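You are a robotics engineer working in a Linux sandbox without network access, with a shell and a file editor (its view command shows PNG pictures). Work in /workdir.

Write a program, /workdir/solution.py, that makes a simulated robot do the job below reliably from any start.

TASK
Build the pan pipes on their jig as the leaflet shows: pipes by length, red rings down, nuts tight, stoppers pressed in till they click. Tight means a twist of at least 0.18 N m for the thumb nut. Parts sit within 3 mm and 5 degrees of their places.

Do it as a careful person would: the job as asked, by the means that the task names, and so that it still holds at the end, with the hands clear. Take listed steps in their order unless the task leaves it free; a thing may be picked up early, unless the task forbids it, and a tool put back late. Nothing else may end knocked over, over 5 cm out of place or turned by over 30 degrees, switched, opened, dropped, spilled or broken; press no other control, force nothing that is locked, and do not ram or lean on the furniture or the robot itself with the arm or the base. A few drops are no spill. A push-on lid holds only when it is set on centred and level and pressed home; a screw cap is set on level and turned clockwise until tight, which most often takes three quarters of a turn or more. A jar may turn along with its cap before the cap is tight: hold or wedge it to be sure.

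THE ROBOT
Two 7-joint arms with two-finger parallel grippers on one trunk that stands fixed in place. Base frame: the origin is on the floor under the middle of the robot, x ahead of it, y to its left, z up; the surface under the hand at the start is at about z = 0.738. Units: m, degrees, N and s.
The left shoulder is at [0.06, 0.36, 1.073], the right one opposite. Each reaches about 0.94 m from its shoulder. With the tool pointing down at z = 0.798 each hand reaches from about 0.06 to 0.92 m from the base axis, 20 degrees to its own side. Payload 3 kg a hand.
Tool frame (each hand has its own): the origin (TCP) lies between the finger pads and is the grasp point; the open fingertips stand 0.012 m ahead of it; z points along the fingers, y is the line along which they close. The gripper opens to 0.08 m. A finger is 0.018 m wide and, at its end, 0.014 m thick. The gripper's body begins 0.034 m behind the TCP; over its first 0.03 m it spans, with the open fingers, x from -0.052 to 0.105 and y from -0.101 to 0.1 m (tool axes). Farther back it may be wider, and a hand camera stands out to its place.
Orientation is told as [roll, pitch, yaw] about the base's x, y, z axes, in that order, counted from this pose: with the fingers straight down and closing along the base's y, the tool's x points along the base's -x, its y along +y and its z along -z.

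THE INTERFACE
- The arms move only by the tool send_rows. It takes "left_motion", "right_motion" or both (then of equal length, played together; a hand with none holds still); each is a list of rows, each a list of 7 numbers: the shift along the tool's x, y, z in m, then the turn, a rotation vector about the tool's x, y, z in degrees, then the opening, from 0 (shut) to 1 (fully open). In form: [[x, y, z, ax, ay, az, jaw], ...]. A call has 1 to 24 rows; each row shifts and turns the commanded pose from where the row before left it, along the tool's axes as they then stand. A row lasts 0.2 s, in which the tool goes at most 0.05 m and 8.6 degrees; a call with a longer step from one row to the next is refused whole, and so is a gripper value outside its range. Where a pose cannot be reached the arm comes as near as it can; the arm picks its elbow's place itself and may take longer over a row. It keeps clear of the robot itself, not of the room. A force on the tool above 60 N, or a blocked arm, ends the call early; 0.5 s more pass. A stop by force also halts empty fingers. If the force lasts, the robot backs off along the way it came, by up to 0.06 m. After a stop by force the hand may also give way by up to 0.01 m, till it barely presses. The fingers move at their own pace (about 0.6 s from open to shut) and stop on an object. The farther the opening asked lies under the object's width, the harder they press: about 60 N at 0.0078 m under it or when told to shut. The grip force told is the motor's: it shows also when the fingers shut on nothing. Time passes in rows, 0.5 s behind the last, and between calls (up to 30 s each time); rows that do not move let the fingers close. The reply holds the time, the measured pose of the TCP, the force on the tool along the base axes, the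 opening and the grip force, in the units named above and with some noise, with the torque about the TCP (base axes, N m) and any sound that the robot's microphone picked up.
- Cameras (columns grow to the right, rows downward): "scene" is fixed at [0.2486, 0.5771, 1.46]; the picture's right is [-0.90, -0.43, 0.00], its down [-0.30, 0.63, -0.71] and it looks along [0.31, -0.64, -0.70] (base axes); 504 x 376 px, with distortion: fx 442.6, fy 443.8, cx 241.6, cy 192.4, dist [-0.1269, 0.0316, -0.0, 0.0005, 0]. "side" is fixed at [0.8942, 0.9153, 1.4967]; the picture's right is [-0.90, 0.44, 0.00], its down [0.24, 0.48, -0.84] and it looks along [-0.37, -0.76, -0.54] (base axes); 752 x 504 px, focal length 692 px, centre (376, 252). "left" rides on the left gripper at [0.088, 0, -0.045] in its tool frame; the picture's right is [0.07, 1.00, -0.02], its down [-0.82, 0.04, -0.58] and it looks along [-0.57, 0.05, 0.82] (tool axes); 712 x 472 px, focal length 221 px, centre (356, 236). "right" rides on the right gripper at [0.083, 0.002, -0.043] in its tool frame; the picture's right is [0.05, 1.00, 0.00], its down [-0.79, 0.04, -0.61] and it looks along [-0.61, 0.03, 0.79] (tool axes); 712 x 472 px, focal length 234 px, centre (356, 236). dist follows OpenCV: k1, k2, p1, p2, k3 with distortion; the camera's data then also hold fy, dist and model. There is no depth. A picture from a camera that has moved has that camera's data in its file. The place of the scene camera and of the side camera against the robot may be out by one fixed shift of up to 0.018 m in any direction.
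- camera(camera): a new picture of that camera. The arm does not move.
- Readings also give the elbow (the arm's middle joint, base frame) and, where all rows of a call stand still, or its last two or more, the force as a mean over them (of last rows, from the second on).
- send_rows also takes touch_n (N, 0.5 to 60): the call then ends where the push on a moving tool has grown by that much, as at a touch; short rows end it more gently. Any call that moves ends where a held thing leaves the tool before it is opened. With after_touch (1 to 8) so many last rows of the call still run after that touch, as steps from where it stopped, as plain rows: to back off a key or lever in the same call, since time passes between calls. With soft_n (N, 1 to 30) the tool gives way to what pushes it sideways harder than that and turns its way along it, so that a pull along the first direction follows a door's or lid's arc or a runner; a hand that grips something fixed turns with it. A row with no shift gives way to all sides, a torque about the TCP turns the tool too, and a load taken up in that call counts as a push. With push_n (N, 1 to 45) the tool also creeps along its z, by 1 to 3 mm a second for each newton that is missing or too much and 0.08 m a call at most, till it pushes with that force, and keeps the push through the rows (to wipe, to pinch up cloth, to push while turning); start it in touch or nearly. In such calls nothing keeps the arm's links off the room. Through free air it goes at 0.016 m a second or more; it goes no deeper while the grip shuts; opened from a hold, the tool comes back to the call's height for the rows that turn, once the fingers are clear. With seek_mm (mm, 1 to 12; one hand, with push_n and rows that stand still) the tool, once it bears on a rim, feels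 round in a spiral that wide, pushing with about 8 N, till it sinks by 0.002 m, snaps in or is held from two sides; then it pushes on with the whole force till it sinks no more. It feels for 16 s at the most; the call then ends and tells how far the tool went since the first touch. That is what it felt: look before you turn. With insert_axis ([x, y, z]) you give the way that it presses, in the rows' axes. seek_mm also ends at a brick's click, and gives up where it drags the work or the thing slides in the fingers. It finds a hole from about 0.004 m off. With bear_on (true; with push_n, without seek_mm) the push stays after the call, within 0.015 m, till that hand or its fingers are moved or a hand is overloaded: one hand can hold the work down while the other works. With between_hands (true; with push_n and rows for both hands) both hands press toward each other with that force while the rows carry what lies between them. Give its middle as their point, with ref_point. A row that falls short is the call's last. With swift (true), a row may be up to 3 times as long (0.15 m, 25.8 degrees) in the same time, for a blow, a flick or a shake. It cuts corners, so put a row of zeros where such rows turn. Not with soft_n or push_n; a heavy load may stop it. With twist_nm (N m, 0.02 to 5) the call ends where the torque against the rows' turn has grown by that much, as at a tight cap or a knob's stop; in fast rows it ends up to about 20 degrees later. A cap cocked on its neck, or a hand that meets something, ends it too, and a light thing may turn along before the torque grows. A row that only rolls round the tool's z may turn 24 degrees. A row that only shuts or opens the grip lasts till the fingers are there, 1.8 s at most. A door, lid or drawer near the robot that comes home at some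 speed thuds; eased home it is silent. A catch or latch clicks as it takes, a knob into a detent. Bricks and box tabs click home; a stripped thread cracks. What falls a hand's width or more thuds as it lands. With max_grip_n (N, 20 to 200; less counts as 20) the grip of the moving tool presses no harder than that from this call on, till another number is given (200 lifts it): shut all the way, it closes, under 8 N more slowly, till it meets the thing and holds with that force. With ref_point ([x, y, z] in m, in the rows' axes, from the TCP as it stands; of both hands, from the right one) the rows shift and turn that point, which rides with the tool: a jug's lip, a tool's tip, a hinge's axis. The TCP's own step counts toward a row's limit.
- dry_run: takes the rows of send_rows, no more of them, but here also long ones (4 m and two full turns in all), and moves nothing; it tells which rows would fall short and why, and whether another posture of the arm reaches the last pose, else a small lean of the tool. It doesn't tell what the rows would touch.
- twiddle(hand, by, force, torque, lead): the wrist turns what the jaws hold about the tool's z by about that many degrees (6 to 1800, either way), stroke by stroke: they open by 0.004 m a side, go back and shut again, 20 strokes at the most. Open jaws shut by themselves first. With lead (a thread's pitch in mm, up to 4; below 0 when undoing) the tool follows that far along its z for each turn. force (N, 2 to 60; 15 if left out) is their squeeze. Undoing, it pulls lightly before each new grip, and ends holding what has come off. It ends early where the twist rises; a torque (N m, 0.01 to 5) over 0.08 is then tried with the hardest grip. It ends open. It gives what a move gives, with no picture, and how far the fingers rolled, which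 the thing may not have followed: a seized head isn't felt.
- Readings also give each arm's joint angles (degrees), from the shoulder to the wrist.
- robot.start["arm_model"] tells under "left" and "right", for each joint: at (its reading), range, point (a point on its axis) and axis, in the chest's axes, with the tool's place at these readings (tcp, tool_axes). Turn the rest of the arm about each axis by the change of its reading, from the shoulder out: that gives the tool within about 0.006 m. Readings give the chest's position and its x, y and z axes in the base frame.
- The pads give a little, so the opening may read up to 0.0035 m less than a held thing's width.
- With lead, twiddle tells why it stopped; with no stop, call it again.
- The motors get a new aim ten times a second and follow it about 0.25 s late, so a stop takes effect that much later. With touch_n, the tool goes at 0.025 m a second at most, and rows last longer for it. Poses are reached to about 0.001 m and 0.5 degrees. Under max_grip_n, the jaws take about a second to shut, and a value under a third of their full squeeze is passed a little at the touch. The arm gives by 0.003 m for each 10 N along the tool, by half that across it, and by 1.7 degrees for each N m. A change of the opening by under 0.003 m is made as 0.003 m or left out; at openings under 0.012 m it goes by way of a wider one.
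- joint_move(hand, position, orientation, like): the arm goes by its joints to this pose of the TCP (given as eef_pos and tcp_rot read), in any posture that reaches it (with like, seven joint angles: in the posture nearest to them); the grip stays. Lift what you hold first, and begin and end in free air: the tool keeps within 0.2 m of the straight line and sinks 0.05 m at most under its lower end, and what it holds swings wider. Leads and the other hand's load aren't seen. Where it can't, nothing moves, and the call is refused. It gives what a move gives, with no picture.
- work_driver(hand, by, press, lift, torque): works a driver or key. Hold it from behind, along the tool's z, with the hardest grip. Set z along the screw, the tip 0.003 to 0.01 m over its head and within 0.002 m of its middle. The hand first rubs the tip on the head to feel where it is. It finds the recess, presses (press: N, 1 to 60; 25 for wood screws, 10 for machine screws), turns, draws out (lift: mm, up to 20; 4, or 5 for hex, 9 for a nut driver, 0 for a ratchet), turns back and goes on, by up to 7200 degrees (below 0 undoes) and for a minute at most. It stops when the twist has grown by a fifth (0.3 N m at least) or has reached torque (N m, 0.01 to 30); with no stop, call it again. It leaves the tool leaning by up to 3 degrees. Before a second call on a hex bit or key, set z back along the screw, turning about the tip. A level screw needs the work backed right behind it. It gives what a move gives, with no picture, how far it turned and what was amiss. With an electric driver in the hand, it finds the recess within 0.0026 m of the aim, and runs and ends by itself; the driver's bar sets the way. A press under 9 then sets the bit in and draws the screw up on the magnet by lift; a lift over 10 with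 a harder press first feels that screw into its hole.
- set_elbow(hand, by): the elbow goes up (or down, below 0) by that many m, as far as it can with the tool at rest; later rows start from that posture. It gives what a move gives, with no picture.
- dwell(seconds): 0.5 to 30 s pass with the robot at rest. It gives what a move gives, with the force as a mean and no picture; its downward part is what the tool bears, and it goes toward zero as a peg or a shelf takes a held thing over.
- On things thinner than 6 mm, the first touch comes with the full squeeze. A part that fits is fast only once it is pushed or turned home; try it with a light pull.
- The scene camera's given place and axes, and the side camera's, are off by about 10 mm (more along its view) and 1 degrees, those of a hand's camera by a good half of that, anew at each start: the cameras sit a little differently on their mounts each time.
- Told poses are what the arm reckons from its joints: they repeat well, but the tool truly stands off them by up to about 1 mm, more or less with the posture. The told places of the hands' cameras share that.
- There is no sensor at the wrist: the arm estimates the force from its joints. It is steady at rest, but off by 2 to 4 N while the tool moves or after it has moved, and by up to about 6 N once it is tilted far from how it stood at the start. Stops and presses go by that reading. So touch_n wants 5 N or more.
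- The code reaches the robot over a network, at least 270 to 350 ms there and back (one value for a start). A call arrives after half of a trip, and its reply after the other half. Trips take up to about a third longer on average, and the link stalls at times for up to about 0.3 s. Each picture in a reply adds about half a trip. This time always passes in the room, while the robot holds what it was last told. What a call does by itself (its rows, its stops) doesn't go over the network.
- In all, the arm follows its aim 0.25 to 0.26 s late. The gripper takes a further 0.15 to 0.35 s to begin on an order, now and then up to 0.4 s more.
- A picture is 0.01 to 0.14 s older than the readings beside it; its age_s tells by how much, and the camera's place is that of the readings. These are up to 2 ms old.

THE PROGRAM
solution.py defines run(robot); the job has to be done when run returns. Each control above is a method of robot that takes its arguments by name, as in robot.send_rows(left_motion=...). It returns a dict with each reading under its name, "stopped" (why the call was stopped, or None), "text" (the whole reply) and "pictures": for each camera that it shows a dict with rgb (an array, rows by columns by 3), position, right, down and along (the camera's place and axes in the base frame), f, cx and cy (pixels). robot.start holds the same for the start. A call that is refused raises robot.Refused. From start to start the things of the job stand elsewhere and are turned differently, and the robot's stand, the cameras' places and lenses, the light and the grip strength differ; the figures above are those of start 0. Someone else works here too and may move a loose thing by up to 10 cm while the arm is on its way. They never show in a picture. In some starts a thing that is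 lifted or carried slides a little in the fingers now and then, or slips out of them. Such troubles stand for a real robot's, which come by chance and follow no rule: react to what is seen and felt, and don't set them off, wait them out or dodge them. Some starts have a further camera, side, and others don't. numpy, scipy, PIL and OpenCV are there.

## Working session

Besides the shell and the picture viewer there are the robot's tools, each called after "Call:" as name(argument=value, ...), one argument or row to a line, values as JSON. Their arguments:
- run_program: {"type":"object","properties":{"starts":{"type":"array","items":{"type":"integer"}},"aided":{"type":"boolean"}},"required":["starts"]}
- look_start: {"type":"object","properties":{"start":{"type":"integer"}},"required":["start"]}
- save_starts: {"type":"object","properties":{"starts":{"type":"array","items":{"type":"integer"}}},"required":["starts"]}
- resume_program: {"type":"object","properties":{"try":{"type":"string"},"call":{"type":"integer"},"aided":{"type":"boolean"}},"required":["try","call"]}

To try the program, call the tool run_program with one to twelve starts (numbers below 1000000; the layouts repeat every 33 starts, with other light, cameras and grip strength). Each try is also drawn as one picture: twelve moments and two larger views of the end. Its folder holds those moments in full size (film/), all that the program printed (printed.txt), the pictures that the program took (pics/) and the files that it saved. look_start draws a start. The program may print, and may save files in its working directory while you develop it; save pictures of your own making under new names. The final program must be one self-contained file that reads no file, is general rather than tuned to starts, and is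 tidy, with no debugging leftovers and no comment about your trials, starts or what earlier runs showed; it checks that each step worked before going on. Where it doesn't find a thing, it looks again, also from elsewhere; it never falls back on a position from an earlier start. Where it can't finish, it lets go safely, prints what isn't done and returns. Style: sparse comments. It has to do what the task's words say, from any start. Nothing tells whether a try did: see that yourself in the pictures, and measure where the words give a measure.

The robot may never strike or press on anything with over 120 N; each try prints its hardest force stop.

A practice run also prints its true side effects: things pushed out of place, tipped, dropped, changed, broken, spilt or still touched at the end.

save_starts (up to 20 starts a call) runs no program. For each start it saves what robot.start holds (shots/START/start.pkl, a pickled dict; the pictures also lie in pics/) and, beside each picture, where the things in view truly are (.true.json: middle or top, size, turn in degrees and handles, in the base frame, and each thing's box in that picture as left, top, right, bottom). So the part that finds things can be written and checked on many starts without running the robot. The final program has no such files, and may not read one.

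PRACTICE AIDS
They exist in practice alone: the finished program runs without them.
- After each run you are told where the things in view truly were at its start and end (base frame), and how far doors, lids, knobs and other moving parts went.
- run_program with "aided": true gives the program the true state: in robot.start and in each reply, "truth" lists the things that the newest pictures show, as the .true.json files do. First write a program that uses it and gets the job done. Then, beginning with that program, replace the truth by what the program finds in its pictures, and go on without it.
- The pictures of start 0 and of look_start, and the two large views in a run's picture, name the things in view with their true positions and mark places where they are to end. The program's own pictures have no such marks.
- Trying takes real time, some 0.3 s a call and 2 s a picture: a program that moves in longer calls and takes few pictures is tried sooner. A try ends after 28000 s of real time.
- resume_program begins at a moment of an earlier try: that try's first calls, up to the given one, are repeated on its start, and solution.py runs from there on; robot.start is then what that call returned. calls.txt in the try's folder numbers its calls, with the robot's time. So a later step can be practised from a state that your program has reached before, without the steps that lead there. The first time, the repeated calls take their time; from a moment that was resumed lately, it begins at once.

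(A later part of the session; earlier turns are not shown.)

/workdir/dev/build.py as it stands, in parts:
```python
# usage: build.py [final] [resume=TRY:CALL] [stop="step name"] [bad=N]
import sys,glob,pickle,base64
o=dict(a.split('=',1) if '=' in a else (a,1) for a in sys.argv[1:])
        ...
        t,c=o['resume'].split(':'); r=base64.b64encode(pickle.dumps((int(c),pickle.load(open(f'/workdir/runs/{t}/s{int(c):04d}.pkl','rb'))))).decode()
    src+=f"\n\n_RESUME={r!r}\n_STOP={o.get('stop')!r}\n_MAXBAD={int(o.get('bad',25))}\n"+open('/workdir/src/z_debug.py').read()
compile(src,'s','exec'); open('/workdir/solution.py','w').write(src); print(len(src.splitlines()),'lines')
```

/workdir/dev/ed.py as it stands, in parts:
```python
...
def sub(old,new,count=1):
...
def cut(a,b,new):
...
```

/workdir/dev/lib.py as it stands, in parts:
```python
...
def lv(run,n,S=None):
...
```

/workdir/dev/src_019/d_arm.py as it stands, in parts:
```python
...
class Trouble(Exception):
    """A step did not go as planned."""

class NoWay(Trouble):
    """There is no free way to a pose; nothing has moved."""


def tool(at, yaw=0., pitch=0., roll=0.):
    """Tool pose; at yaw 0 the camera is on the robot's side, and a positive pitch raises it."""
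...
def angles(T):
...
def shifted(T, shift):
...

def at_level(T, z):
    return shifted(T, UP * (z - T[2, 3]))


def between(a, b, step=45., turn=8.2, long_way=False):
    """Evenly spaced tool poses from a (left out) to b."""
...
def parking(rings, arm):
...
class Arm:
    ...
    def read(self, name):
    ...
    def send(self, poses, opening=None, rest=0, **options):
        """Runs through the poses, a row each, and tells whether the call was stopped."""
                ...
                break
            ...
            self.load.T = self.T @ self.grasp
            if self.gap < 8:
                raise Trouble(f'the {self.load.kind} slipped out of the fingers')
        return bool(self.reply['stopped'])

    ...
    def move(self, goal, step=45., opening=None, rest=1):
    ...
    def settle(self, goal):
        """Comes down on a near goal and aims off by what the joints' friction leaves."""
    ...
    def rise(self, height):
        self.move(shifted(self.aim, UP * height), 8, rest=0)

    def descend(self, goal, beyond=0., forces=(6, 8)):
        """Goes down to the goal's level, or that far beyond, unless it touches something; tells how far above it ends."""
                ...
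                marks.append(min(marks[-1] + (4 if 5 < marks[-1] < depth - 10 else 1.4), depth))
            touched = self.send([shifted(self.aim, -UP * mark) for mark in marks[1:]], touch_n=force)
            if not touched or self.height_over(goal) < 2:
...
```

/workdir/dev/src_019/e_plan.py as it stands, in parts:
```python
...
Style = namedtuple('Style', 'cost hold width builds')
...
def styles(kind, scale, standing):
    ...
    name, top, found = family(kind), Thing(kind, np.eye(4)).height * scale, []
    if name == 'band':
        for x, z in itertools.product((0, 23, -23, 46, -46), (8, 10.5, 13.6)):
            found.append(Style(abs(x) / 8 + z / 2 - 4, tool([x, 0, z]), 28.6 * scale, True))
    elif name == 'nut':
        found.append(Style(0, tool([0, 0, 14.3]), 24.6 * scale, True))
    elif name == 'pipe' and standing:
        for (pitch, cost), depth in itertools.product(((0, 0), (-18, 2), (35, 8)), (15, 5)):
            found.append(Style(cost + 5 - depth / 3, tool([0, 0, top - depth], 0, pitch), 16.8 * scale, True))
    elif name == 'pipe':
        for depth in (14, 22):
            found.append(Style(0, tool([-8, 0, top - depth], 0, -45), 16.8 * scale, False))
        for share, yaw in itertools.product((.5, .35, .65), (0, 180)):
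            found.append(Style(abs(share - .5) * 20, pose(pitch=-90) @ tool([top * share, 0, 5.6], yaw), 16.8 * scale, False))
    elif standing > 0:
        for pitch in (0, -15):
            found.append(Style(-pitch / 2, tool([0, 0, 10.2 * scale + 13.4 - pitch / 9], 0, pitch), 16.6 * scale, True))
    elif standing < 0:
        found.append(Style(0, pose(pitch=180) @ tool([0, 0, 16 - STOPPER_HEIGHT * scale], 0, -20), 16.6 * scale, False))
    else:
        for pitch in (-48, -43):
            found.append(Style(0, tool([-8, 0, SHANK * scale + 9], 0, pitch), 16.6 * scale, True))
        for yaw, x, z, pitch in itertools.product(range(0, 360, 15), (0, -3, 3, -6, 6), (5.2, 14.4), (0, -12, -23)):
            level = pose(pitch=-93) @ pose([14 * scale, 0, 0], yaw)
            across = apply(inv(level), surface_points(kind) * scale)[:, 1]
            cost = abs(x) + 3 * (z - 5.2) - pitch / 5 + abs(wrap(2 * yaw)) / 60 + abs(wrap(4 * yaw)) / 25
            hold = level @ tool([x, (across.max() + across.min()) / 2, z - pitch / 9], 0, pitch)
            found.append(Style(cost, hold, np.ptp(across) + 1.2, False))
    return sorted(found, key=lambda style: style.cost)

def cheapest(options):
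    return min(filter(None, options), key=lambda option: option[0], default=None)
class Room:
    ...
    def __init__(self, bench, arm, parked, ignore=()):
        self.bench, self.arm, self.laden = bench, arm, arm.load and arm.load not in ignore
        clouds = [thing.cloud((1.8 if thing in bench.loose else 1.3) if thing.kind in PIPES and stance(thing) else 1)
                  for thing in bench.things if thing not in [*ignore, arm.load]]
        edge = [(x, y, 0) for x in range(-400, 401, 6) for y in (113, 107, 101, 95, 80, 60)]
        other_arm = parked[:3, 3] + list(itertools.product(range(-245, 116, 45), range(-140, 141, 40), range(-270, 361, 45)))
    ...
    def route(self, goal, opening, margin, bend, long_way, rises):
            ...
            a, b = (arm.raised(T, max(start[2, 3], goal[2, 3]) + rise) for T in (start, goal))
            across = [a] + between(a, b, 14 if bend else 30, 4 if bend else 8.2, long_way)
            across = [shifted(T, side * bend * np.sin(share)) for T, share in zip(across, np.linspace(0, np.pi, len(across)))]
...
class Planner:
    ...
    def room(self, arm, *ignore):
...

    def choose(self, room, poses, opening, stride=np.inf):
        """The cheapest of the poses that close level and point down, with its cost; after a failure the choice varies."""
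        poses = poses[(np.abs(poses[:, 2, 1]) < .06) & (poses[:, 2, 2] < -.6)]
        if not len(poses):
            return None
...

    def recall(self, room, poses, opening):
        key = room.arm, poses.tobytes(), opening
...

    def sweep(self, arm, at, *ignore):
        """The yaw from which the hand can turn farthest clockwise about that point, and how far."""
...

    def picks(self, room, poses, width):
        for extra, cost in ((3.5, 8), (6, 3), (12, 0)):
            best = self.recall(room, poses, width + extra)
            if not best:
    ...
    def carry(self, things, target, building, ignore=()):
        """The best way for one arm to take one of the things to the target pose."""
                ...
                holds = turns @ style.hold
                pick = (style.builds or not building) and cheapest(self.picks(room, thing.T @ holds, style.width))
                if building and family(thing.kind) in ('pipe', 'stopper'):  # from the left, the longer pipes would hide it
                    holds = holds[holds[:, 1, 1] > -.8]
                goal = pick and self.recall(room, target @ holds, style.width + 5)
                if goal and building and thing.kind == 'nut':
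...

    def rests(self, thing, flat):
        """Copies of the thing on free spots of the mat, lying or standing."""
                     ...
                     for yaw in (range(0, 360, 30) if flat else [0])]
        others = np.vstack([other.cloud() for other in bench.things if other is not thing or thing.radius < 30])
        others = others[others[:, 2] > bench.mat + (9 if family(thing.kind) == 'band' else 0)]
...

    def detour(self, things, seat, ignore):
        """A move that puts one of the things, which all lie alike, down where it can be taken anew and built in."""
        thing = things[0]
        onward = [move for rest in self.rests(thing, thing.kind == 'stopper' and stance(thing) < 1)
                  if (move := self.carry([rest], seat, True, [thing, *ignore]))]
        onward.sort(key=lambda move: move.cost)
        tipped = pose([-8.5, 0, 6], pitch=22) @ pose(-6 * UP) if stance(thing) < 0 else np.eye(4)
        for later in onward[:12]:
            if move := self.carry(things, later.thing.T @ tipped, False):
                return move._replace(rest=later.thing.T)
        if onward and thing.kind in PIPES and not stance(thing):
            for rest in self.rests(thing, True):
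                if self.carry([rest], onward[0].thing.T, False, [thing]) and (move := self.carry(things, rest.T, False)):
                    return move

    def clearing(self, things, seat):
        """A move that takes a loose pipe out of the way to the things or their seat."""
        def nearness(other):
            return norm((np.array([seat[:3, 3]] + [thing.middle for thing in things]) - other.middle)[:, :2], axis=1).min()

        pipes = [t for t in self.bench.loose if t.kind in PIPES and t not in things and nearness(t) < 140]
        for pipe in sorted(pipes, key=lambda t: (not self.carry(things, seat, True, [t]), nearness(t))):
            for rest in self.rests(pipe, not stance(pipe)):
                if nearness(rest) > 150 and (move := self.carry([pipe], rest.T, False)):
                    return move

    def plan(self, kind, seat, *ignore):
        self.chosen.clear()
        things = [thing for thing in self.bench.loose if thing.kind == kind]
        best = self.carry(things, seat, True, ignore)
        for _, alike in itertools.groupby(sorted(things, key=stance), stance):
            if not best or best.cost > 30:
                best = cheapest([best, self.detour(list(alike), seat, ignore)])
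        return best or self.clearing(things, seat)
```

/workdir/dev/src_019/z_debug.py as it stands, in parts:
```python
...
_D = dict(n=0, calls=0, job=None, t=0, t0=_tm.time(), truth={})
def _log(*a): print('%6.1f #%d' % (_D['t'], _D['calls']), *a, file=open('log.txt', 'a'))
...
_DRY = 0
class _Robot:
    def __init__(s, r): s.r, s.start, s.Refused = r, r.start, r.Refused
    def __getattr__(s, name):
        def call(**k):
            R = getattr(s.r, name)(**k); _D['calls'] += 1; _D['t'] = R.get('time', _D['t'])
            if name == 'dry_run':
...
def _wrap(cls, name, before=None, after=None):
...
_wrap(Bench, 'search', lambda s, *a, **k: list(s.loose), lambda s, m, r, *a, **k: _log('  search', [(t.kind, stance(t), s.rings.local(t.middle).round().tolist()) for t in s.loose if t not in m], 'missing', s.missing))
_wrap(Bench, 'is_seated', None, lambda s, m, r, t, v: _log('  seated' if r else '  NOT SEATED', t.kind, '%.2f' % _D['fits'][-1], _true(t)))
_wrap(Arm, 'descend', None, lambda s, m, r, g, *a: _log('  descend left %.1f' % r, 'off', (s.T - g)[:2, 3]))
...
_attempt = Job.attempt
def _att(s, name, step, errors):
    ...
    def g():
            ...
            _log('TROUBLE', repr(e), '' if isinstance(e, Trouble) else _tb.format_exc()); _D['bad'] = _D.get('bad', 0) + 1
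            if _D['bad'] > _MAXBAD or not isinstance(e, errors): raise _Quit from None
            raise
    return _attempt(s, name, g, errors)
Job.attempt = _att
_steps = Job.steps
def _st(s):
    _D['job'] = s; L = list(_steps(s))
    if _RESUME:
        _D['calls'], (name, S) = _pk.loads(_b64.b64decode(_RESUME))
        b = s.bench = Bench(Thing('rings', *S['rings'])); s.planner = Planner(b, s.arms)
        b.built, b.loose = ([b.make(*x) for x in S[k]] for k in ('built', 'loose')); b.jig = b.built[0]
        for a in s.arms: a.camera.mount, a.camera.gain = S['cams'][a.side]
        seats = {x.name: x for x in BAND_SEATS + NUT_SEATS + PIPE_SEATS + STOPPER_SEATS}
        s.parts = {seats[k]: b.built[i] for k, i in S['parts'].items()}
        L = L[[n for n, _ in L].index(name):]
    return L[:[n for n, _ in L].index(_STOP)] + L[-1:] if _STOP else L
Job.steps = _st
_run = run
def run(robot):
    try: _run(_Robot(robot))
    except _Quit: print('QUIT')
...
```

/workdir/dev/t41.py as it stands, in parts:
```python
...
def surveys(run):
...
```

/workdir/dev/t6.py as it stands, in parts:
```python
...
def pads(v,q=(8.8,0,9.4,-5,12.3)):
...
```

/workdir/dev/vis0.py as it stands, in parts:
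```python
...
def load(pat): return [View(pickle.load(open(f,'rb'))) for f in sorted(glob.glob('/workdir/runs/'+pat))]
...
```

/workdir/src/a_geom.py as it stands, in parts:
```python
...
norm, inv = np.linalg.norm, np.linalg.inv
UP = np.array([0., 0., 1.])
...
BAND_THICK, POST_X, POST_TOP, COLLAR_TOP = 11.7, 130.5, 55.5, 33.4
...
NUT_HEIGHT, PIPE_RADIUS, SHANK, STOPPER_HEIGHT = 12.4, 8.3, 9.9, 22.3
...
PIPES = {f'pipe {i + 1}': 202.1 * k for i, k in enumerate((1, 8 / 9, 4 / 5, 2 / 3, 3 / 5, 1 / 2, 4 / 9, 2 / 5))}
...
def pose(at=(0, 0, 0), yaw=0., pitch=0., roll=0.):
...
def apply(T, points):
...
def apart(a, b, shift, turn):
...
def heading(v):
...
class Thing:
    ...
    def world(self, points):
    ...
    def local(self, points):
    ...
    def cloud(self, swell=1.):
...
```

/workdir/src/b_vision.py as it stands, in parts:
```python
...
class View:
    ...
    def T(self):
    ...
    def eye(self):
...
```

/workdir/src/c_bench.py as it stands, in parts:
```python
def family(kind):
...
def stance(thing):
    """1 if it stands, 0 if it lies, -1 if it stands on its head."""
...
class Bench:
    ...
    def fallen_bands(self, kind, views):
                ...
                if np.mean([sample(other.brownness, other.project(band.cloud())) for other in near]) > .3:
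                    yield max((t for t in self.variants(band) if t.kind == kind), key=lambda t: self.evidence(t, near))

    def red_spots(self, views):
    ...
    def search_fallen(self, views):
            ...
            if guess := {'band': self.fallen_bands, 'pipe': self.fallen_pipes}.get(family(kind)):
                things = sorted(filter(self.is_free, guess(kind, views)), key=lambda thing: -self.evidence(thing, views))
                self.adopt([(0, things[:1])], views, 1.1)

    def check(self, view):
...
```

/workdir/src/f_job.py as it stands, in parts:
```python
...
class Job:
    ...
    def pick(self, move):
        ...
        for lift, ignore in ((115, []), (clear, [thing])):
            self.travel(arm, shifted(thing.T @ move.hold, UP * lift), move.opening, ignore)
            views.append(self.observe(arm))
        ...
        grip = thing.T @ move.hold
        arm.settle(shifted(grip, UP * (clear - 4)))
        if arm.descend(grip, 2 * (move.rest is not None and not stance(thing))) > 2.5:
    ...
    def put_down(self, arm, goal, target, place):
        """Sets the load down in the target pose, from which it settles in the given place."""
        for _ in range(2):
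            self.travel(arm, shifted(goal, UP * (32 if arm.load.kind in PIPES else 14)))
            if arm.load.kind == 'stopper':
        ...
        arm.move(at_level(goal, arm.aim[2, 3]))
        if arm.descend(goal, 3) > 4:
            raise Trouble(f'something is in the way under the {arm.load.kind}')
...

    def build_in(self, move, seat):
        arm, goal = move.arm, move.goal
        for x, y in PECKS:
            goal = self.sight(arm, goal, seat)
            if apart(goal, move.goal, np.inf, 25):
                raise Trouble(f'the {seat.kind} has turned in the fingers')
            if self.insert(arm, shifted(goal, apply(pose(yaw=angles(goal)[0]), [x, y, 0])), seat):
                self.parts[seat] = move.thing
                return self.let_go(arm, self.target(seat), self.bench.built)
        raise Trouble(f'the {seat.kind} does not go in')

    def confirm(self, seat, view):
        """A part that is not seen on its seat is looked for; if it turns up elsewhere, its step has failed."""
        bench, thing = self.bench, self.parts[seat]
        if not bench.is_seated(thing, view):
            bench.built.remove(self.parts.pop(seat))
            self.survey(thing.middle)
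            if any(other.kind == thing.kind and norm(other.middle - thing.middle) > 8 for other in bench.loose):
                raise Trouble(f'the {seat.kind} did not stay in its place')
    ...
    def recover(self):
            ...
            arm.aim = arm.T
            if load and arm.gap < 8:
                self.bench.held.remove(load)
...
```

```bash
cd /workdir/dev; cat > e43.py <<'E'
from ed import *
sub('''                    yield max((t for t in self.variants(band) if t.kind == kind), key=lambda t: self.evidence(t, near))
''','''                    yield band
''')
sub('''                things = sorted(filter(self.is_free, guess(kind, views)), key=lambda thing: -self.evidence(thing, views))
                self.adopt([(0, things[:1])], views, 1.1)
''','''                things = [t for thing in guess(kind, views) for t in self.variants(thing) if t.kind in self.missing and self.is_free(t)]
                self.adopt([(0, sorted(things, key=lambda thing: -self.evidence(thing, views))[:1])], views, 1.1)
''')
# styles
cut("    if name == 'band':\n        for x, z in","    else:\n        for pitch in (-48",'''    if name == 'band':
        for x, z in itertools.product(range(-92, 93, 23), (8, 10.5, 13.6)):
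            found.append(Style(abs(x) / 8 + z / 2 - 4, tool([x, 0, z]), 28.6 * scale, abs(x) < 50))
        for x, yaw in itertools.product(range(-92, 93, 23), (0, 180)):
            found.append(Style(abs(x) / 8, pose(UP * BAND_THICK / 2, roll=-90) @ tool([x, 0, 10.5], yaw), BAND_THICK, False))
        for x, pitch in itertools.product((POST_X, -POST_X), (-39, -54)) if kind == 'post band' and not standing else ():
            found.append(Style(0, tool([x * scale, 4, 29], -90, pitch), 11.5, False))
    elif name == 'nut':
        for pitch in (0, -20, -33):
            found.append(Style(-pitch, tool([0, 0, 14.3 - pitch / 14], 0, pitch), 24.6 * scale, not pitch))
    elif name == 'pipe' and standing:
        for (pitch, cost), depth in itertools.product(((0, 0), (-18, 2), (35, 8), (-35, 12)), (15, 5)):
            found.append(Style(cost + 5 - depth / 3, tool([0, 0, top - depth], 0, pitch), 16.8 * scale, True))
    elif name == 'pipe':
        for depth in (14, 22):
            found.append(Style(0, tool([-8, 0, top - depth], 0, -45), 16.8 * scale, False))
        for z, yaw, pitch in itertools.product(np.linspace(5, top - 5, 9), (0, 180), (0, -20, 25)):
            hold = pose(pitch=-90) @ tool([z, 0, 5.6 + abs(pitch) / 9], yaw, pitch)
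            found.append(Style(abs(z / top - .5) * 20 + abs(pitch) / 5, hold, 16.8 * scale, False))
    elif standing > 0:
        for pitch in (0, -15, -33):
            found.append(Style(-pitch / 2, tool([0, 0, 10.2 * scale + 13.4 - pitch / 9], 0, pitch), 16.6 * scale, True))
    elif standing < 0:
        for pitch in (-20, -33):
            hold = pose(pitch=180) @ tool([0, 0, 16 - STOPPER_HEIGHT * scale], 0, pitch)
            found.append(Style(-pitch - 20, hold, 16.6 * scale, False))
''')
sub('''def cheapest(options):''','''def landings(thing, rest):
    """Poses in which the thing can be let go so that it comes to lie in the rest pose, best first."""
    if family(thing.kind) == 'band':
        rolls = (0, 15, -15, 55, -55)[:5 if thing.kind == 'plain band' else 3]
        return [rest @ pose([0, -14.3 * np.sign(roll), 0], roll=roll) @ pose([0, 14.3 * np.sign(roll), 0]) for roll in rolls]
    if stance(thing) < 0:
        rest = rest @ pose([-8.5, 0, 6], pitch=22) @ pose(-6 * UP)
    return [rest] if thing.kind in PIPES else [rest, shifted(rest, 14 * UP)]


def cheapest(options):''')
sub('''        clouds = [thing.cloud((1.8 if thing in bench.loose else 1.3) if thing.kind in PIPES and stance(thing) else 1)
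                  for thing in bench.things if thing not in [*ignore, arm.load]]
''','''        self.things = tuple(thing for thing in bench.things if thing not in [*ignore, arm.load])
        clouds = [thing.cloud((1.8 if thing in bench.loose else 1.3) if thing.kind in PIPES and stance(thing) else 1)
                  for thing in self.things]
''')
cut("    def choose(self, room","        if not len(poses):",'''    def choose(self, room, poses, opening, stride=np.inf):
        """The cheapest of the poses that point down, with its cost; after a failure the choice varies."""
        poses = poses[poses[:, 2, 2] < -.6]
''')
cut("    def recall(self","    def sweep(",'''    def recall(self, room, thing, poses, opening):
        """The choice among grips on the thing, made once for a plan; only on a band may the fingers close aslant."""
        key = room.arm, room.things, poses.tobytes(), opening
        if key not in self.chosen:
            self.chosen[key] = self.choose(room, poses[np.abs(poses[:, 2, 1]) < (.7 if 'band' in thing.kind else .06)], opening)
        return self.chosen[key]

''')
sub("def picks(self, room, poses, width):","def picks(self, room, thing, holds, width):")
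sub("best = self.recall(room, poses, width + extra)","best = self.recall(room, thing, thing.T @ holds, width + extra)")
sub("self.picks(room, thing.T @ holds, style.width)","self.picks(room, thing, holds, style.width)")
sub("self.recall(room, target @ holds, style.width + 5)","self.recall(room, thing, target @ holds, style.width + 5)")
cut("    def rests(self, thing, flat):","        others = np.vstack([other.cloud()",'''    def rests(self, thing, flat, ignore=()):
        """Copies of the thing on free spots of the mat, lying on its side or standing."""
        bench = self.bench
        if family(thing.kind) == 'band':
            poses = [pose([x, y - 6 * flat, 7.6 + 14.3 * flat], roll=-90 * flat)
                     for x in (0, -60, 60, -165, 165) for y in (75, 65, 85)]
        else:
            poses = [pose([x, y, 8.1 * flat], yaw, flat * (93 if thing.kind == 'stopper' else 90))
                     @ pose(-UP * flat * thing.height / 2)
                     for x in (0, -110, 110, -165, 165, -220, 220) for y in (45, 65)
                     for yaw in (range(0, 360, 30) if flat else [0])]
''')
sub("for other in bench.things if other is not thing or thing.radius < 30])","for other in set(bench.things) - set(ignore) if other is not thing or thing.radius < 30])")
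s=open('/workdir/src/e_plan.py').read(); s=s[:s.index("    def detour(self")]+'''    def detour(self, things, seat, ignore):
        """A move that puts one of the things, which all lie alike, down where it can be taken anew and built in."""
        thing = things[0]
        onward = [move for rest in self.rests(thing, thing.kind == 'stopper' and stance(thing) < 1, ignore)
                  if (move := self.carry([rest], seat, True, [thing, *ignore]))]
        onward = [move.thing.T for move in sorted(onward, key=lambda move: move.cost)]
        if move := self.transfer(things, onward[:12], ignore):
            return move
        for rest in self.rests(thing, True, ignore) if thing.radius > 30 and not stance(thing) else ():
            if (move := self.carry(things, rest.T, False, ignore)) and self.transfer([rest], onward[:3], [thing, *ignore]):
                return move

    def transfer(self, things, rests, ignore):
        for targets in zip(*(landings(things[0], rest) for rest in rests)):
            for target, rest in zip(targets, rests):
                if move := self.carry(things, target, False, ignore):
                    return move._replace(rest=rest)

    def best_move(self, things, seat, ignore):
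        best = self.carry(things, seat, True, ignore)
        for _, alike in itertools.groupby(sorted(things, key=stance), stance):
            if not best or best.cost > 30:
                best = cheapest([best, self.detour(list(alike), seat, ignore)])
        return best

    def clearing(self, things, seat, ignore):
        """A move that takes another loose thing out of the way to the things or their seat."""
        def nearness(other):
            return norm((np.array([seat[:3, 3]] + [thing.middle for thing in things]) - other.middle)[:, :2], axis=1).min()

        others = sorted((other for other in self.bench.loose if other not in things and nearness(other) < 220), key=nearness)
        if not self.best_move(things, seat, [*ignore, *others]):
            return None
        for other in others[::-1]:
            if self.best_move(things, seat, {*ignore, *others} - {other}):
                others.remove(other)
        for other in others:
            rests = self.rests(other, stance(other) < 1)
            if move := self.transfer([other], [rest.T for rest in rests if nearness(rest) > 150], []):
                return move

    def plan(self, kind, seat, *ignore):
        self.chosen.clear()
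        things = [thing for thing in self.bench.loose if thing.kind == kind]
        return self.best_move(things, seat, ignore) or self.clearing(things, seat, ignore)
'''
open('/workdir/src/e_plan.py','w').write(s)
# gentle carrying
sub("across = [a] + between(a, b, 14 if bend else 30, 4 if bend else 8.2, long_way)","across = [a] + between(a, b, (12 if self.laden else 30) / (1 + bool(bend)), 4 if bend else 8.2, long_way)")
# slant
sub('''def at_level(T, z):''','''def lifted(T, height):
    """The tool pose that much higher; fingers that close aslant go along their pads."""
    way = UP - T[:3, 1] * T[2, 1] * (abs(T[2, 1]) > .1)
    return shifted(T, way * height / way[2])


def at_level(T, z):''')
sub("self.move(shifted(self.aim, UP * height), 8, rest=0)","self.move(lifted(self.aim, height), 8, rest=0)")
sub("self.send([shifted(self.aim, -UP * mark) for mark in marks[1:]], touch_n=force)","self.send([lifted(self.aim, -mark) for mark in marks[1:]], touch_n=force)")
sub("if self.gap < 8:","if self.gap < 5:"); sub("if load and arm.gap < 8:","if load and arm.gap < 5:")
sub("self.travel(arm, shifted(thing.T @ move.hold, UP * lift), move.opening, ignore)","self.travel(arm, lifted(thing.T @ move.hold, lift), move.opening, ignore)")
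sub("arm.settle(shifted(grip, UP * (clear - 4)))","arm.settle(lifted(grip, clear - 4))")
cut("        for _ in range(2):\n            self.travel(arm, shifted(goal, UP * (32","        if arm.descend(goal, 3) > 4:",'''        height = 14 if arm.load.radius < 30 else 32
        for _ in range(2 * int(arm.load.kind in PIPES and target[2, 2] > .9)):
            self.travel(arm, lifted(goal, height))
            self.follow_load(arm)
            goal = aligned(arm, goal, target)
        self.travel(arm, lifted(goal, height))
''')
# slip over the seat
sub('''class NoWay(Trouble):''','''class Slip(Trouble):
    """The load has left the fingers."""


class NoWay(Trouble):''')
sub("raise Trouble(f'the {self.load.kind} slipped","raise Slip(f'the {self.load.kind} slipped")
cut("    def build_in(self, move, seat):","    def confirm(",'''    def build_in(self, move, seat):
        arm, goal = move.arm, move.goal
        try:
            for x, y in PECKS:
                goal = self.sight(arm, goal, seat)
                if apart(goal, move.goal, np.inf, 25):
                    raise Trouble(f'the {seat.kind} has turned in the fingers')
                if self.insert(arm, shifted(goal, apply(pose(yaw=angles(goal)[0]), [x, y, 0])), seat):
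                    break
            else:
                raise Trouble(f'the {seat.kind} does not go in')
        except Slip:  # from right above it drops into its seat, which is checked next
            if norm((arm.load.T - self.target(seat))[:2, 3]) > 3:
                raise
        self.parts[seat] = move.thing
        self.let_go(arm, self.target(seat), self.bench.built)

''')
E
python3 e43.py; grep -h -B2 "slipped" ../runs/019_start{6,7,4}/log.txt | grep "  \. " | cut -c1-260 | head -6; cat ed.py
```

```text
 134.2 #55    . r 16  [542.5  55.1 812. ] [83.5, -1.4, -0.3] F [0.7, 0.9, 0.5] Tz 0.03 gap 0.0 30.0 row 3 (right hand): the held thing left the tool; the commanded   
 813.2 #417    . r 20  [ 772.4 -344.3 1011.5] [60.2, -17.8, -0.3] F [1.4, 0.0, -0.5] Tz 0.07 gap 0.0 21.0 row 5 (right hand): the held thing left the tool; the commanded  thud 
1005.9 #520    . r 10  [ 716.  -124.5  968.2] [89.3, -18.0, 0.6] F [-0.3, 0.6, 0.4] Tz 0.05 gap 3.2 0.1 row 3 (right hand): the held thing left the tool; the commanded  thud 
 138.4 #58    . r 12  [564.2 -29.  838.4] [89.5, 0.4, 0.3] F [0.1, -1.5, -0.4] Tz -0.02 gap 0.0 17.8 row 5 (right hand): the held thing left the tool; the commanded   
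1366.3 #715    . r 24  [ 628.8 -168.1  902.7] [15.9, 44.8, -0.1] F [0.1, -0.1, 2.2] Tz 0.0 gap 0.0 37.0 row 4 (right hand): the held thing left the tool; the commanded  thud 
import glob
def sub(old,new,count=1):
    hits=[f for f in glob.glob('/workdir/src/*.py') if old in open(f).read()]
    assert len(hits)==1 or (count==0 and hits),(len(hits),old)
    for f in hits:
        s=open(f).read(); assert count==0 or s.count(old)==count,(s.count(old),old); open(f,'w').write(s.replace(old,new))
def cut(a,b,new):
    hits=[f for f in glob.glob('/workdir/src/[a-y]*.py') if a in open(f).read()]; assert len(hits)==1,(len(hits),a)
    s=open(hits[0]).read(); i=s.index(a); j=s.index(b,i+1) if b else len(s); open(hits[0],'w').write(s[:i]+new+s[j:])
```

```bash
cd /workdir/dev; cat > e44.py <<'E'
from ed import *
sub("            if self.gap < 5:\n","            if self.gap < 5 or 'left the tool' in str(self.reply['stopped']):\n")
sub('''            R = getattr(s.r, name)(**k); _D['calls'] += 1;''','''            R = _drop(s.r, name, k) or getattr(s.r, name)(**k); _D['calls'] += 1;''')
sub('''class _Robot:
''','''def _drop(r, name, k):
    arm = _D.get('carry')
    if not (_DROP and arm and arm.load and name == 'send_rows' and list(k) == [arm.side + '_motion']): return None
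    rng = _D.setdefault('rng', np.random.default_rng([_DROP['seed'], int(abs(arm.load.T[0, 3]) * 10)]))
    if _D['drops'] >= np.ceil(_DROP[family(arm.load.kind)]): return None
    rows = k[arm.side + '_motion']
    for i, row in enumerate(rows[:21]):
        if rng.random() < norm(row[:3]) * 2 * _DROP[family(arm.load.kind)] ** .5:
            tail = (rows[i:i + 2] + [[0] * 7] * 2)[:3]
            r.send_rows(**{arm.side + '_motion': rows[:i] + [x[:6] + [(arm.gap + 9) / 80] for x in tail]})
            R = r.send_rows(**{arm.side + '_motion': [[0] * 7] * 3}); _D['calls'] += 1
            if R[arm.side + '_finger_gap'] < .005:
                R['stopped'] = 'harness: the held thing left the tool'; _D['drops'] += 1; _D['fails'] = 0
                _log('  DROP', arm.load.kind, _D['job'].bench.rings.local(np.array(R[arm.side + '_eef_pos']) * 1000).round().tolist())
            else: R['stopped'] = 'harness: caught again'
            return R
class _Robot:
''')
sub('''_wrap(Bench, 'is_seated',''','''_wrap(Bench, 'add', None, lambda s, m, r, t: t in s.loose and _D['calls'] > 50 and _log('  FOUND', t.kind, s.rings.local(t.middle).round().astype(int).tolist(), 'yaw %.0f tilt %.0f' % (heading((inv(s.rings.T) @ t.T)[:3, 0 if 'band' in t.kind else 2]), np.degrees(np.arccos(t.T[2, 2] * .99999)))))
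_wrap(Bench, 'is_seated',''')
sub('''            if _D['bad'] > _MAXBAD or not isinstance(e, errors): raise _Quit from None
            raise
    return _attempt(s, name, g, errors)
''','''            if _D['bad'] > _MAXBAD or not isinstance(e, errors): raise _Quit from None
            _D['fails'] += 1 + 2 * ('within reach' in str(e))
            if _DROP and _D['fails'] > 3: raise _Skip from None
            raise
    _D['drops'] = _D['fails'] = 0
    if name.startswith('fit the stopper') and all(x.name != name[-6:] for x in s.parts): return True
    try: return _attempt(s, name, g, errors)
    except _Skip:
        _log('SKIP', name, s.bench.missing)
        if 'band' in name: raise _Quit from None
        s.recover(); s.bench.held += [s.bench.make(k, np.eye(4)) for k in s.bench.missing]
        return True
class _Skip(BaseException): pass
_bi = Job.build_in
def _bi2(s, move, seat):
    _D['carry'] = move.arm
    try: return _bi(s, move, seat)
    finally: _D['carry'] = None
Job.build_in = _bi2
''')
s=open('build.py').read()
s=s.replace('''    src+=f"\\n\\n_RESUME''','''    d=dict(zip(('band','nut','pipe','stopper','seed'),eval(o['drop']))) if 'drop' in o else None
    src+=f"\\n\\n_DROP={d!r}\\n_RESUME''').replace('[bad=N]','[bad=N] [drop=band,nut,pipe,stopper,seed]')
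open('build.py','w').write(s)
E
python3 e44.py; cat > t43.py <<'E'
# dry play of the recovery after a recorded survey: RUN:survey:kind
from t41 import *
import t8, t41
t41.VERB=0
def play(b,kind,seat,ign=()):
    A=[Arm(t8.R,'right'),Arm(t8.R,'left')]; P=Planner(b,A)
    for a in A: a.aim=parking(b.rings,a)
    for n in range(6):
        t0=time.time(); m=P.plan(kind,seat,*ign)
        if not m: print('  NONE %.0fs'%(time.time()-t0)); return
        loc=lambda T:(b.rings.local(T[:3,3]).round().tolist(),angles(T).round().tolist())
        print('  %.0fs'%(time.time()-t0),m.arm.side,m.thing.kind,'c%.0f'%m.cost,loc(m.thing.T@m.hold),'w%.0f'%m.width,'->',loc(m.goal),'build' if m.rest is None else '')
        if m.rest is None: return
        m.thing.T=m.rest
SEATS={s.kind:s for s in BAND_SEATS+NUT_SEATS+PIPE_SEATS}
if __name__=='__main__':
  for a in sys.argv[1:]:
    run,k,kind=a.split(':'); f=f'/tmp/b_{run}_{k}.pkl'; G=surveys(run)[int(k)]; b=lv(run,G[0])[1]
    if not os.path.exists(f):
        V=[lv(run,n)[0] for n in G]; b.search_fallen(V[:4]); b.search(V); pickle.dump([(t.kind,t.T) for t in b.loose],open(f,'wb'))
    b.loose=[b.make(*x) for x in pickle.load(open(f,'rb'))]; s=SEATS[kind]; print(a)
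    play(b,kind,pose(b.jig.world([s.x,0,s.z]),heading(b.jig.T[:3,0])))
E
export OMP_NUM_THREADS=1; (timeout 560 python3 t43.py "019_start7:0:post band" > o1.txt 2>&1 &  timeout 560 python3 t43.py "019_start6:2:pipe 6" "019_start11:0:pipe 8" > o2.txt 2>&1; wait); tail -n 12 o1.txt o2.txt
```

```text
==> o1.txt <==
019_start7:0:post band
  1s right post band c11 ([-43.0, -36.0, 25.0], [91.0, 0.0, -1.0]) w12 -> ([165.0, 75.0, 32.0], [90.0, 0.0, 0.0]) 
  1s right post band c19 ([35.0, 98.0, 26.0], [180.0, 36.0, 0.0]) w12 -> ([35.0, 79.0, 40.0], [180.0, -39.0, 0.0]) 
  0s right post band c9 ([165.0, 75.0, 18.0], [90.0, 0.0, 0.0]) w29 -> ([-0.0, -102.0, 42.0], [90.0, 0.0, 0.0]) build

==> o2.txt <==
019_start6:2:pipe 6
  1s right pipe 6 c11 ([-35.0, -69.0, 106.0], [15.0, -18.0, 0.0]) w16 -> ([-34.0, -102.0, 106.0], [90.0, -18.0, 0.0]) build
019_start11:0:pipe 8
  NONE 8s
```

```bash
cd /workdir/dev; python3 build.py drop=3,2,1,.6,1 bad=200; cat > dr <<'E'
#!/usr/bin/env python3
# dr RUN... : one line per drop (only the troubled ones unless -a)
import sys,re,glob,collections
C=collections.Counter()
for run in sorted(r for a in sys.argv[1:] if a!='-a' for r in glob.glob('/workdir/runs/'+a)):
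  out=[];cur=None
  for l in open(run+'/log.txt'):
    w=l.split()
    if len(w)<3 or not w[1].startswith('#'): continue
    k=w[2]
    if k=='STEP': cur=None; step=' '.join(w[5:-2]).replace('stopper of pipe','stop'); drop=''
    elif k=='DROP': drop=re.sub(r'\.0| ','',l[l.index('['):].strip())
    elif k=='TROUBLE' and 'Slip' in l: cur=[f"{w[1]} {step} {drop or 'REAL'}:"]; out.append(cur); drop=''
    elif k in('TROUBLE','SKIP'):
        if cur is None: cur=[f"{w[1]} {step}:"]; out.append(cur)
        cur.append('!'+l[l.index('(')+2:].strip().replace('the ','')[:34] if k=='TROUBLE' else '!SKIP')
    elif cur is None: continue
    elif k=='look' and w[-1]=='look_at':
        if cur[-1][0]=='v': cur[-1]+='*'
        else: cur.append(w[3])
    elif k=='FOUND' and sum('@' in c for c in cur)<4: cur.append(w[3][:3]+'@'+re.sub(r' ','',l[l.index('['):].strip()).replace('yaw','y').replace('tilt','t'))
    elif k=='PLAN':
        m=re.search(r"\('(\w)\w+', '([\w ]+)', (-?\d), 'cost (\d+)'.*'(build|rest|drag)'",l); cur.append((f"c{m[4]}"+('' if m[5]=='build' else m[5][0]+':'+m[2][:3])) if m else 'None')
    elif k=='GONE': cur.append('GONE')
    elif k=='NOT': cur.append('UNSEATED')
  print('==',run[14:],l.strip()[:60])
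  for c in out:
    s=' '.join(c); bad='!' in s; C[c[0].split()[2 if 'nut' in c[0] else 1][:4],'SKIP' if 'SKIP' in s else 'ok']+=1
    if bad or '-a' in sys.argv: print(s[:260]+(' ..SKIP' if 'SKIP' in s[255:] else ''))
print(sorted(C.items()))
E
chmod +x dr
```

```text
1817 lines
```

Call:
run_program(
  starts=[16,18,19,5],
)

```text
start 16: the program ran to its end; ended at 401 s after 178 calls; force stops 0; side effects: the hand isn't clear of pp lower; picture: runs/020_start16/film.png
truly, at the start (base frame, m): post band middle [0.547, 0.013, 0.776], turned -98.0 degrees; plain band middle [0.501, -0.321, 0.754], turned 82.0 degrees; cane pipe middle [0.76, 0.116, 0.842], turned 62.0 degrees; cane pipe middle [0.725, -0.444, 0.831], turned -65.0 degrees; cane pipe middle [0.64, -0.474, 0.822], turned 79.0 degrees; cane pipe middle [0.684, -0.499, 0.808], turned -51.0 degrees; cane pipe middle [0.765, 0.056, 0.801], turned -47.0 degrees; cane pipe middle [0.686, 0.065, 0.791], turned -15.0 degrees; cane pipe middle [0.688, 0.134, 0.786], turned -160.0 degrees; cane pipe middle [0.657, -0.407, 0.781], turned -49.0 degrees; thumb nut middle [0.649, 0.096, 0.747], turned 47.0 degrees; thumb nut middle [0.547, -0.377, 0.747], turned -116.0 degrees; pipe stopper middle [0.633, -0.015, 0.749], turned 76.0 degrees; pipe stopper middle [0.617, -0.07, 0.749], turned 57.0 degrees; pipe stopper middle [0.635, -0.113, 0.749], turned 117.0 degrees; pipe stopper middle [0.583, -0.127, 0.749], turned 135.0 degrees
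truly, at the end (base frame, m): post band middle [0.645, -0.226, 0.772], turned -97.0 degrees; plain band middle [0.501, -0.321, 0.754], turned 82.0 degrees; cane pipe middle [0.76, 0.116, 0.842], turned 62.0 degrees; cane pipe middle [0.725, -0.444, 0.831], turned -65.0 degrees; cane pipe middle [0.64, -0.474, 0.822], turned 79.0 degrees; cane pipe middle [0.684, -0.499, 0.808], turned -51.0 degrees; cane pipe middle [0.765, 0.056, 0.801], turned -47.0 degrees; cane pipe middle [0.686, 0.065, 0.791], turned -15.0 degrees; cane pipe middle [0.688, 0.134, 0.786], turned -160.0 degrees; cane pipe middle [0.657, -0.407, 0.781], turned -49.0 degrees; thumb nut middle [0.649, 0.096, 0.747], turned 47.0 degrees; thumb nut middle [0.547, -0.377, 0.747], turned -116.0 degrees; pipe stopper middle [0.633, -0.015, 0.749], turned 76.0 degrees; pipe stopper middle [0.617, -0.07, 0.749], turned 57.0 degrees; pipe stopper middle [0.624, -0.107, 0.749], turned 149.0 degrees; pipe stopper middle [0.583, -0.127, 0.749], turned 135.0 degrees
fit the post band: the post band slipped out of the fingers
fit the post band: the post band slipped out of the fingers
fit the post band: the grip missed the post band
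fit the post band: the grip missed the post band
QUIT

start 18: the program ran to its end; ended at 581 s after 244 calls; force stops 0; side effects: pp stop2 on the floor; pp stop4 on the floor; picture: runs/020_start18/film.png
truly, at the start (base frame, m): post band middle [0.498, 0.273, 0.787], turned -81.0 degrees; plain band middle [0.514, -0.051, 0.762], turned 83.0 degrees; cane pipe middle [0.657, 0.455, 0.851], turned 10.0 degrees; cane pipe middle [0.735, -0.181, 0.84], turned 41.0 degrees; cane pipe middle [0.749, -0.115, 0.831], turned -141.0 degrees; cane pipe middle [0.687, 0.381, 0.818], turned 118.0 degrees; cane pipe middle [0.603, 0.37, 0.812], turned 23.0 degrees; cane pipe middle [0.692, -0.158, 0.802], turned 89.0 degrees; cane pipe middle [0.59, 0.427, 0.796], turned -106.0 degrees; cane pipe middle [0.67, -0.114, 0.792], turned 28.0 degrees; thumb nut middle [0.531, 0.37, 0.758], turned -17.0 degrees; thumb nut middle [0.588, -0.173, 0.758], turned 74.0 degrees; pipe stopper middle [0.542, 0.307, 0.76], turned 153.0 degrees; pipe stopper middle [0.429, 0.241, 0.75], turned 51.0 degrees; pipe stopper middle [0.617, 0.184, 0.76], turned -44.0 degrees; pipe stopper middle [0.437, 0.169, 0.75], turned -148.0 degrees
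truly, at the end (base frame, m): 
fit the post band: the post band slipped out of the fingers
fit the post band: something is in the way under the post band
QUIT

start 19: the program ran to its end; ended at 3372 s after 1600 calls; force stops 0; side effects: pp stop2 was dropped, not set down; picture: runs/020_start19/film.png
truly, at the start (base frame, m): post band middle [0.509, 0.021, 0.787], turned -99.0 degrees; plain band middle [0.454, -0.283, 0.765], turned 80.0 degrees; cane pipe middle [0.566, -0.491, 0.852], turned -136.0 degrees; cane pipe middle [0.654, 0.151, 0.841], turned -2.0 degrees; cane pipe middle [0.685, 0.066, 0.832], turned 50.0 degrees; cane pipe middle [0.589, -0.415, 0.819], turned -132.0 degrees; cane pipe middle [0.738, 0.117, 0.812], turned -75.0 degrees; cane pipe middle [0.748, 0.075, 0.802], turned -45.0 degrees; cane pipe middle [0.652, -0.425, 0.796], turned -136.0 degrees; cane pipe middle [0.653, -0.467, 0.792], turned -13.0 degrees; thumb nut middle [0.628, 0.059, 0.758], turned -36.0 degrees; thumb nut middle [0.537, -0.37, 0.758], turned -65.0 degrees; pipe stopper middle [0.57, -0.005, 0.763], turned -100.0 degrees; pipe stopper middle [0.617, -0.016, 0.76], turned 0.0 degrees; pipe stopper middle [0.579, -0.11, 0.76], turned -81.0 degrees; pipe stopper middle [0.52, -0.151, 0.76], turned -44.0 degrees
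truly, at the end (base frame, m): post band middle [0.655, -0.171, 0.812], turned 81.0 degrees; plain band middle [0.655, -0.171, 0.822], turned 81.0 degrees; cane pipe middle [0.668, -0.092, 0.873], turned -98.0 degrees; cane pipe middle [0.664, -0.115, 0.862], turned 35.0 degrees; cane pipe middle [0.66, -0.138, 0.853], turned 67.0 degrees; cane pipe middle [0.614, -0.155, 0.807], turned -130.0 degrees; cane pipe middle [0.654, -0.182, 0.833], turned 81.0 degrees; cane pipe middle [0.65, -0.205, 0.823], turned 84.0 degrees; cane pipe middle [0.646, -0.227, 0.817], turned -143.0 degrees; cane pipe middle [0.643, -0.25, 0.813], turned 53.0 degrees; thumb nut middle [0.675, -0.043, 0.834], turned 137.0 degrees; thumb nut middle [0.635, -0.299, 0.834], turned -179.0 degrees; pipe stopper middle [0.65, -0.205, 0.874], turned 143.0 degrees; pipe stopper middle [0.646, -0.227, 0.863], turned -114.0 degrees; pipe stopper middle [0.58, -0.105, 0.76], turned 53.0 degrees; pipe stopper middle [0.66, -0.138, 0.934], turned -55.0 degrees
fit the post band: the post band slipped out of the fingers
fit the post band: the post band slipped out of the fingers
fit the plain band: the plain band slipped out of the fingers
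fit the plain band: the plain band slipped out of the fingers
fit the plain band: the plain band slipped out of the fingers
fit the right nut: the nut slipped out of the fingers
fit the left nut: the nut slipped out of the fingers
fit the pipe 1: the pipe 1 slipped out of the fingers
fit the pipe 2: the pipe 2 slipped out of the fingers
fit the pipe 4: the pipe 4 slipped out of the fingers
fit the pipe 5: the pipe 5 slipped out of the fingers
fit the pipe 6: the pipe 6 slipped out of the fingers
fit the pipe 8: the pipe 8 slipped out of the fingers
fit the stopper of pipe 1: the stopper slipped out of the fingers
fit the stopper of pipe 3: the stopper slipped out of the fingers
fit the stopper of pipe 5: the stopper slipped out of the fingers
fit the stopper of pipe 6: the stopper slipped out of the fingers
fit the stopper of pipe 6: the stopper slipped out of the fingers
fit the stopper of pipe 7: the fingers were stopped on the way to the stopper
fit the stopper of pipe 7: the fingers were stopped on the way to the stopper
fit the stopper of pipe 8: the stopper slipped out of the fingers
fit the stopper of pipe 8: the grip missed the stopper
fit the stopper of pipe 8: the grip missed the stopper
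The pan pipes are built.

start 5: the program ran to its end; ended at 246 s after 119 calls; force stops 0; side effects: none; picture: runs/020_start5/film.png
truly, at the start (base frame, m): post band middle [0.498, 0.189, 0.79], turned -94.0 degrees; plain band middle [0.457, -0.139, 0.765], turned 68.0 degrees; cane pipe middle [0.736, 0.262, 0.855], turned -70.0 degrees; cane pipe middle [0.695, 0.332, 0.844], turned -112.0 degrees; cane pipe middle [0.698, -0.231, 0.835], turned 171.0 degrees; cane pipe middle [0.675, -0.319, 0.822], turned -99.0 degrees; cane pipe middle [0.655, 0.28, 0.815], turned 149.0 degrees; cane pipe middle [0.591, -0.312, 0.805], turned -129.0 degrees; cane pipe middle [0.599, -0.235, 0.8], turned 2.0 degrees; cane pipe middle [0.631, 0.335, 0.795], turned -19.0 degrees; thumb nut middle [0.588, 0.295, 0.761], turned 62.0 degrees; thumb nut middle [0.545, -0.285, 0.761], turned -174.0 degrees; pipe stopper middle [0.547, 0.197, 0.763], turned -152.0 degrees; pipe stopper middle [0.554, 0.164, 0.763], turned -156.0 degrees; pipe stopper middle [0.531, 0.059, 0.763], turned -134.0 degrees; pipe stopper middle [0.568, 0.06, 0.766], turned -74.0 degrees
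truly, at the end (base frame, m): post band middle [0.518, 0.16, 0.786], turned -98.0 degrees; plain band middle [0.457, -0.139, 0.765], turned 68.0 degrees; cane pipe middle [0.736, 0.262, 0.855], turned -70.0 degrees; cane pipe middle [0.695, 0.332, 0.844], turned -112.0 degrees; cane pipe middle [0.698, -0.231, 0.835], turned 171.0 degrees; cane pipe middle [0.675, -0.319, 0.822], turned -99.0 degrees; cane pipe middle [0.655, 0.28, 0.815], turned 149.0 degrees; cane pipe middle [0.591, -0.312, 0.805], turned -129.0 degrees; cane pipe middle [0.599, -0.235, 0.8], turned 2.0 degrees; cane pipe middle [0.631, 0.335, 0.795], turned -19.0 degrees; thumb nut middle [0.588, 0.295, 0.761], turned 62.0 degrees; thumb nut middle [0.545, -0.285, 0.761], turned -174.0 degrees; pipe stopper middle [0.547, 0.197, 0.764], turned -152.0 degrees; pipe stopper middle [0.554, 0.164, 0.763], turned -156.0 degrees; pipe stopper middle [0.531, 0.059, 0.764], turned -135.0 degrees; pipe stopper middle [0.568, 0.06, 0.766], turned -74.0 degrees
fit the post band: the post band slipped out of the fingers
fit the post band: the post band slipped out of the fingers
QUIT
```

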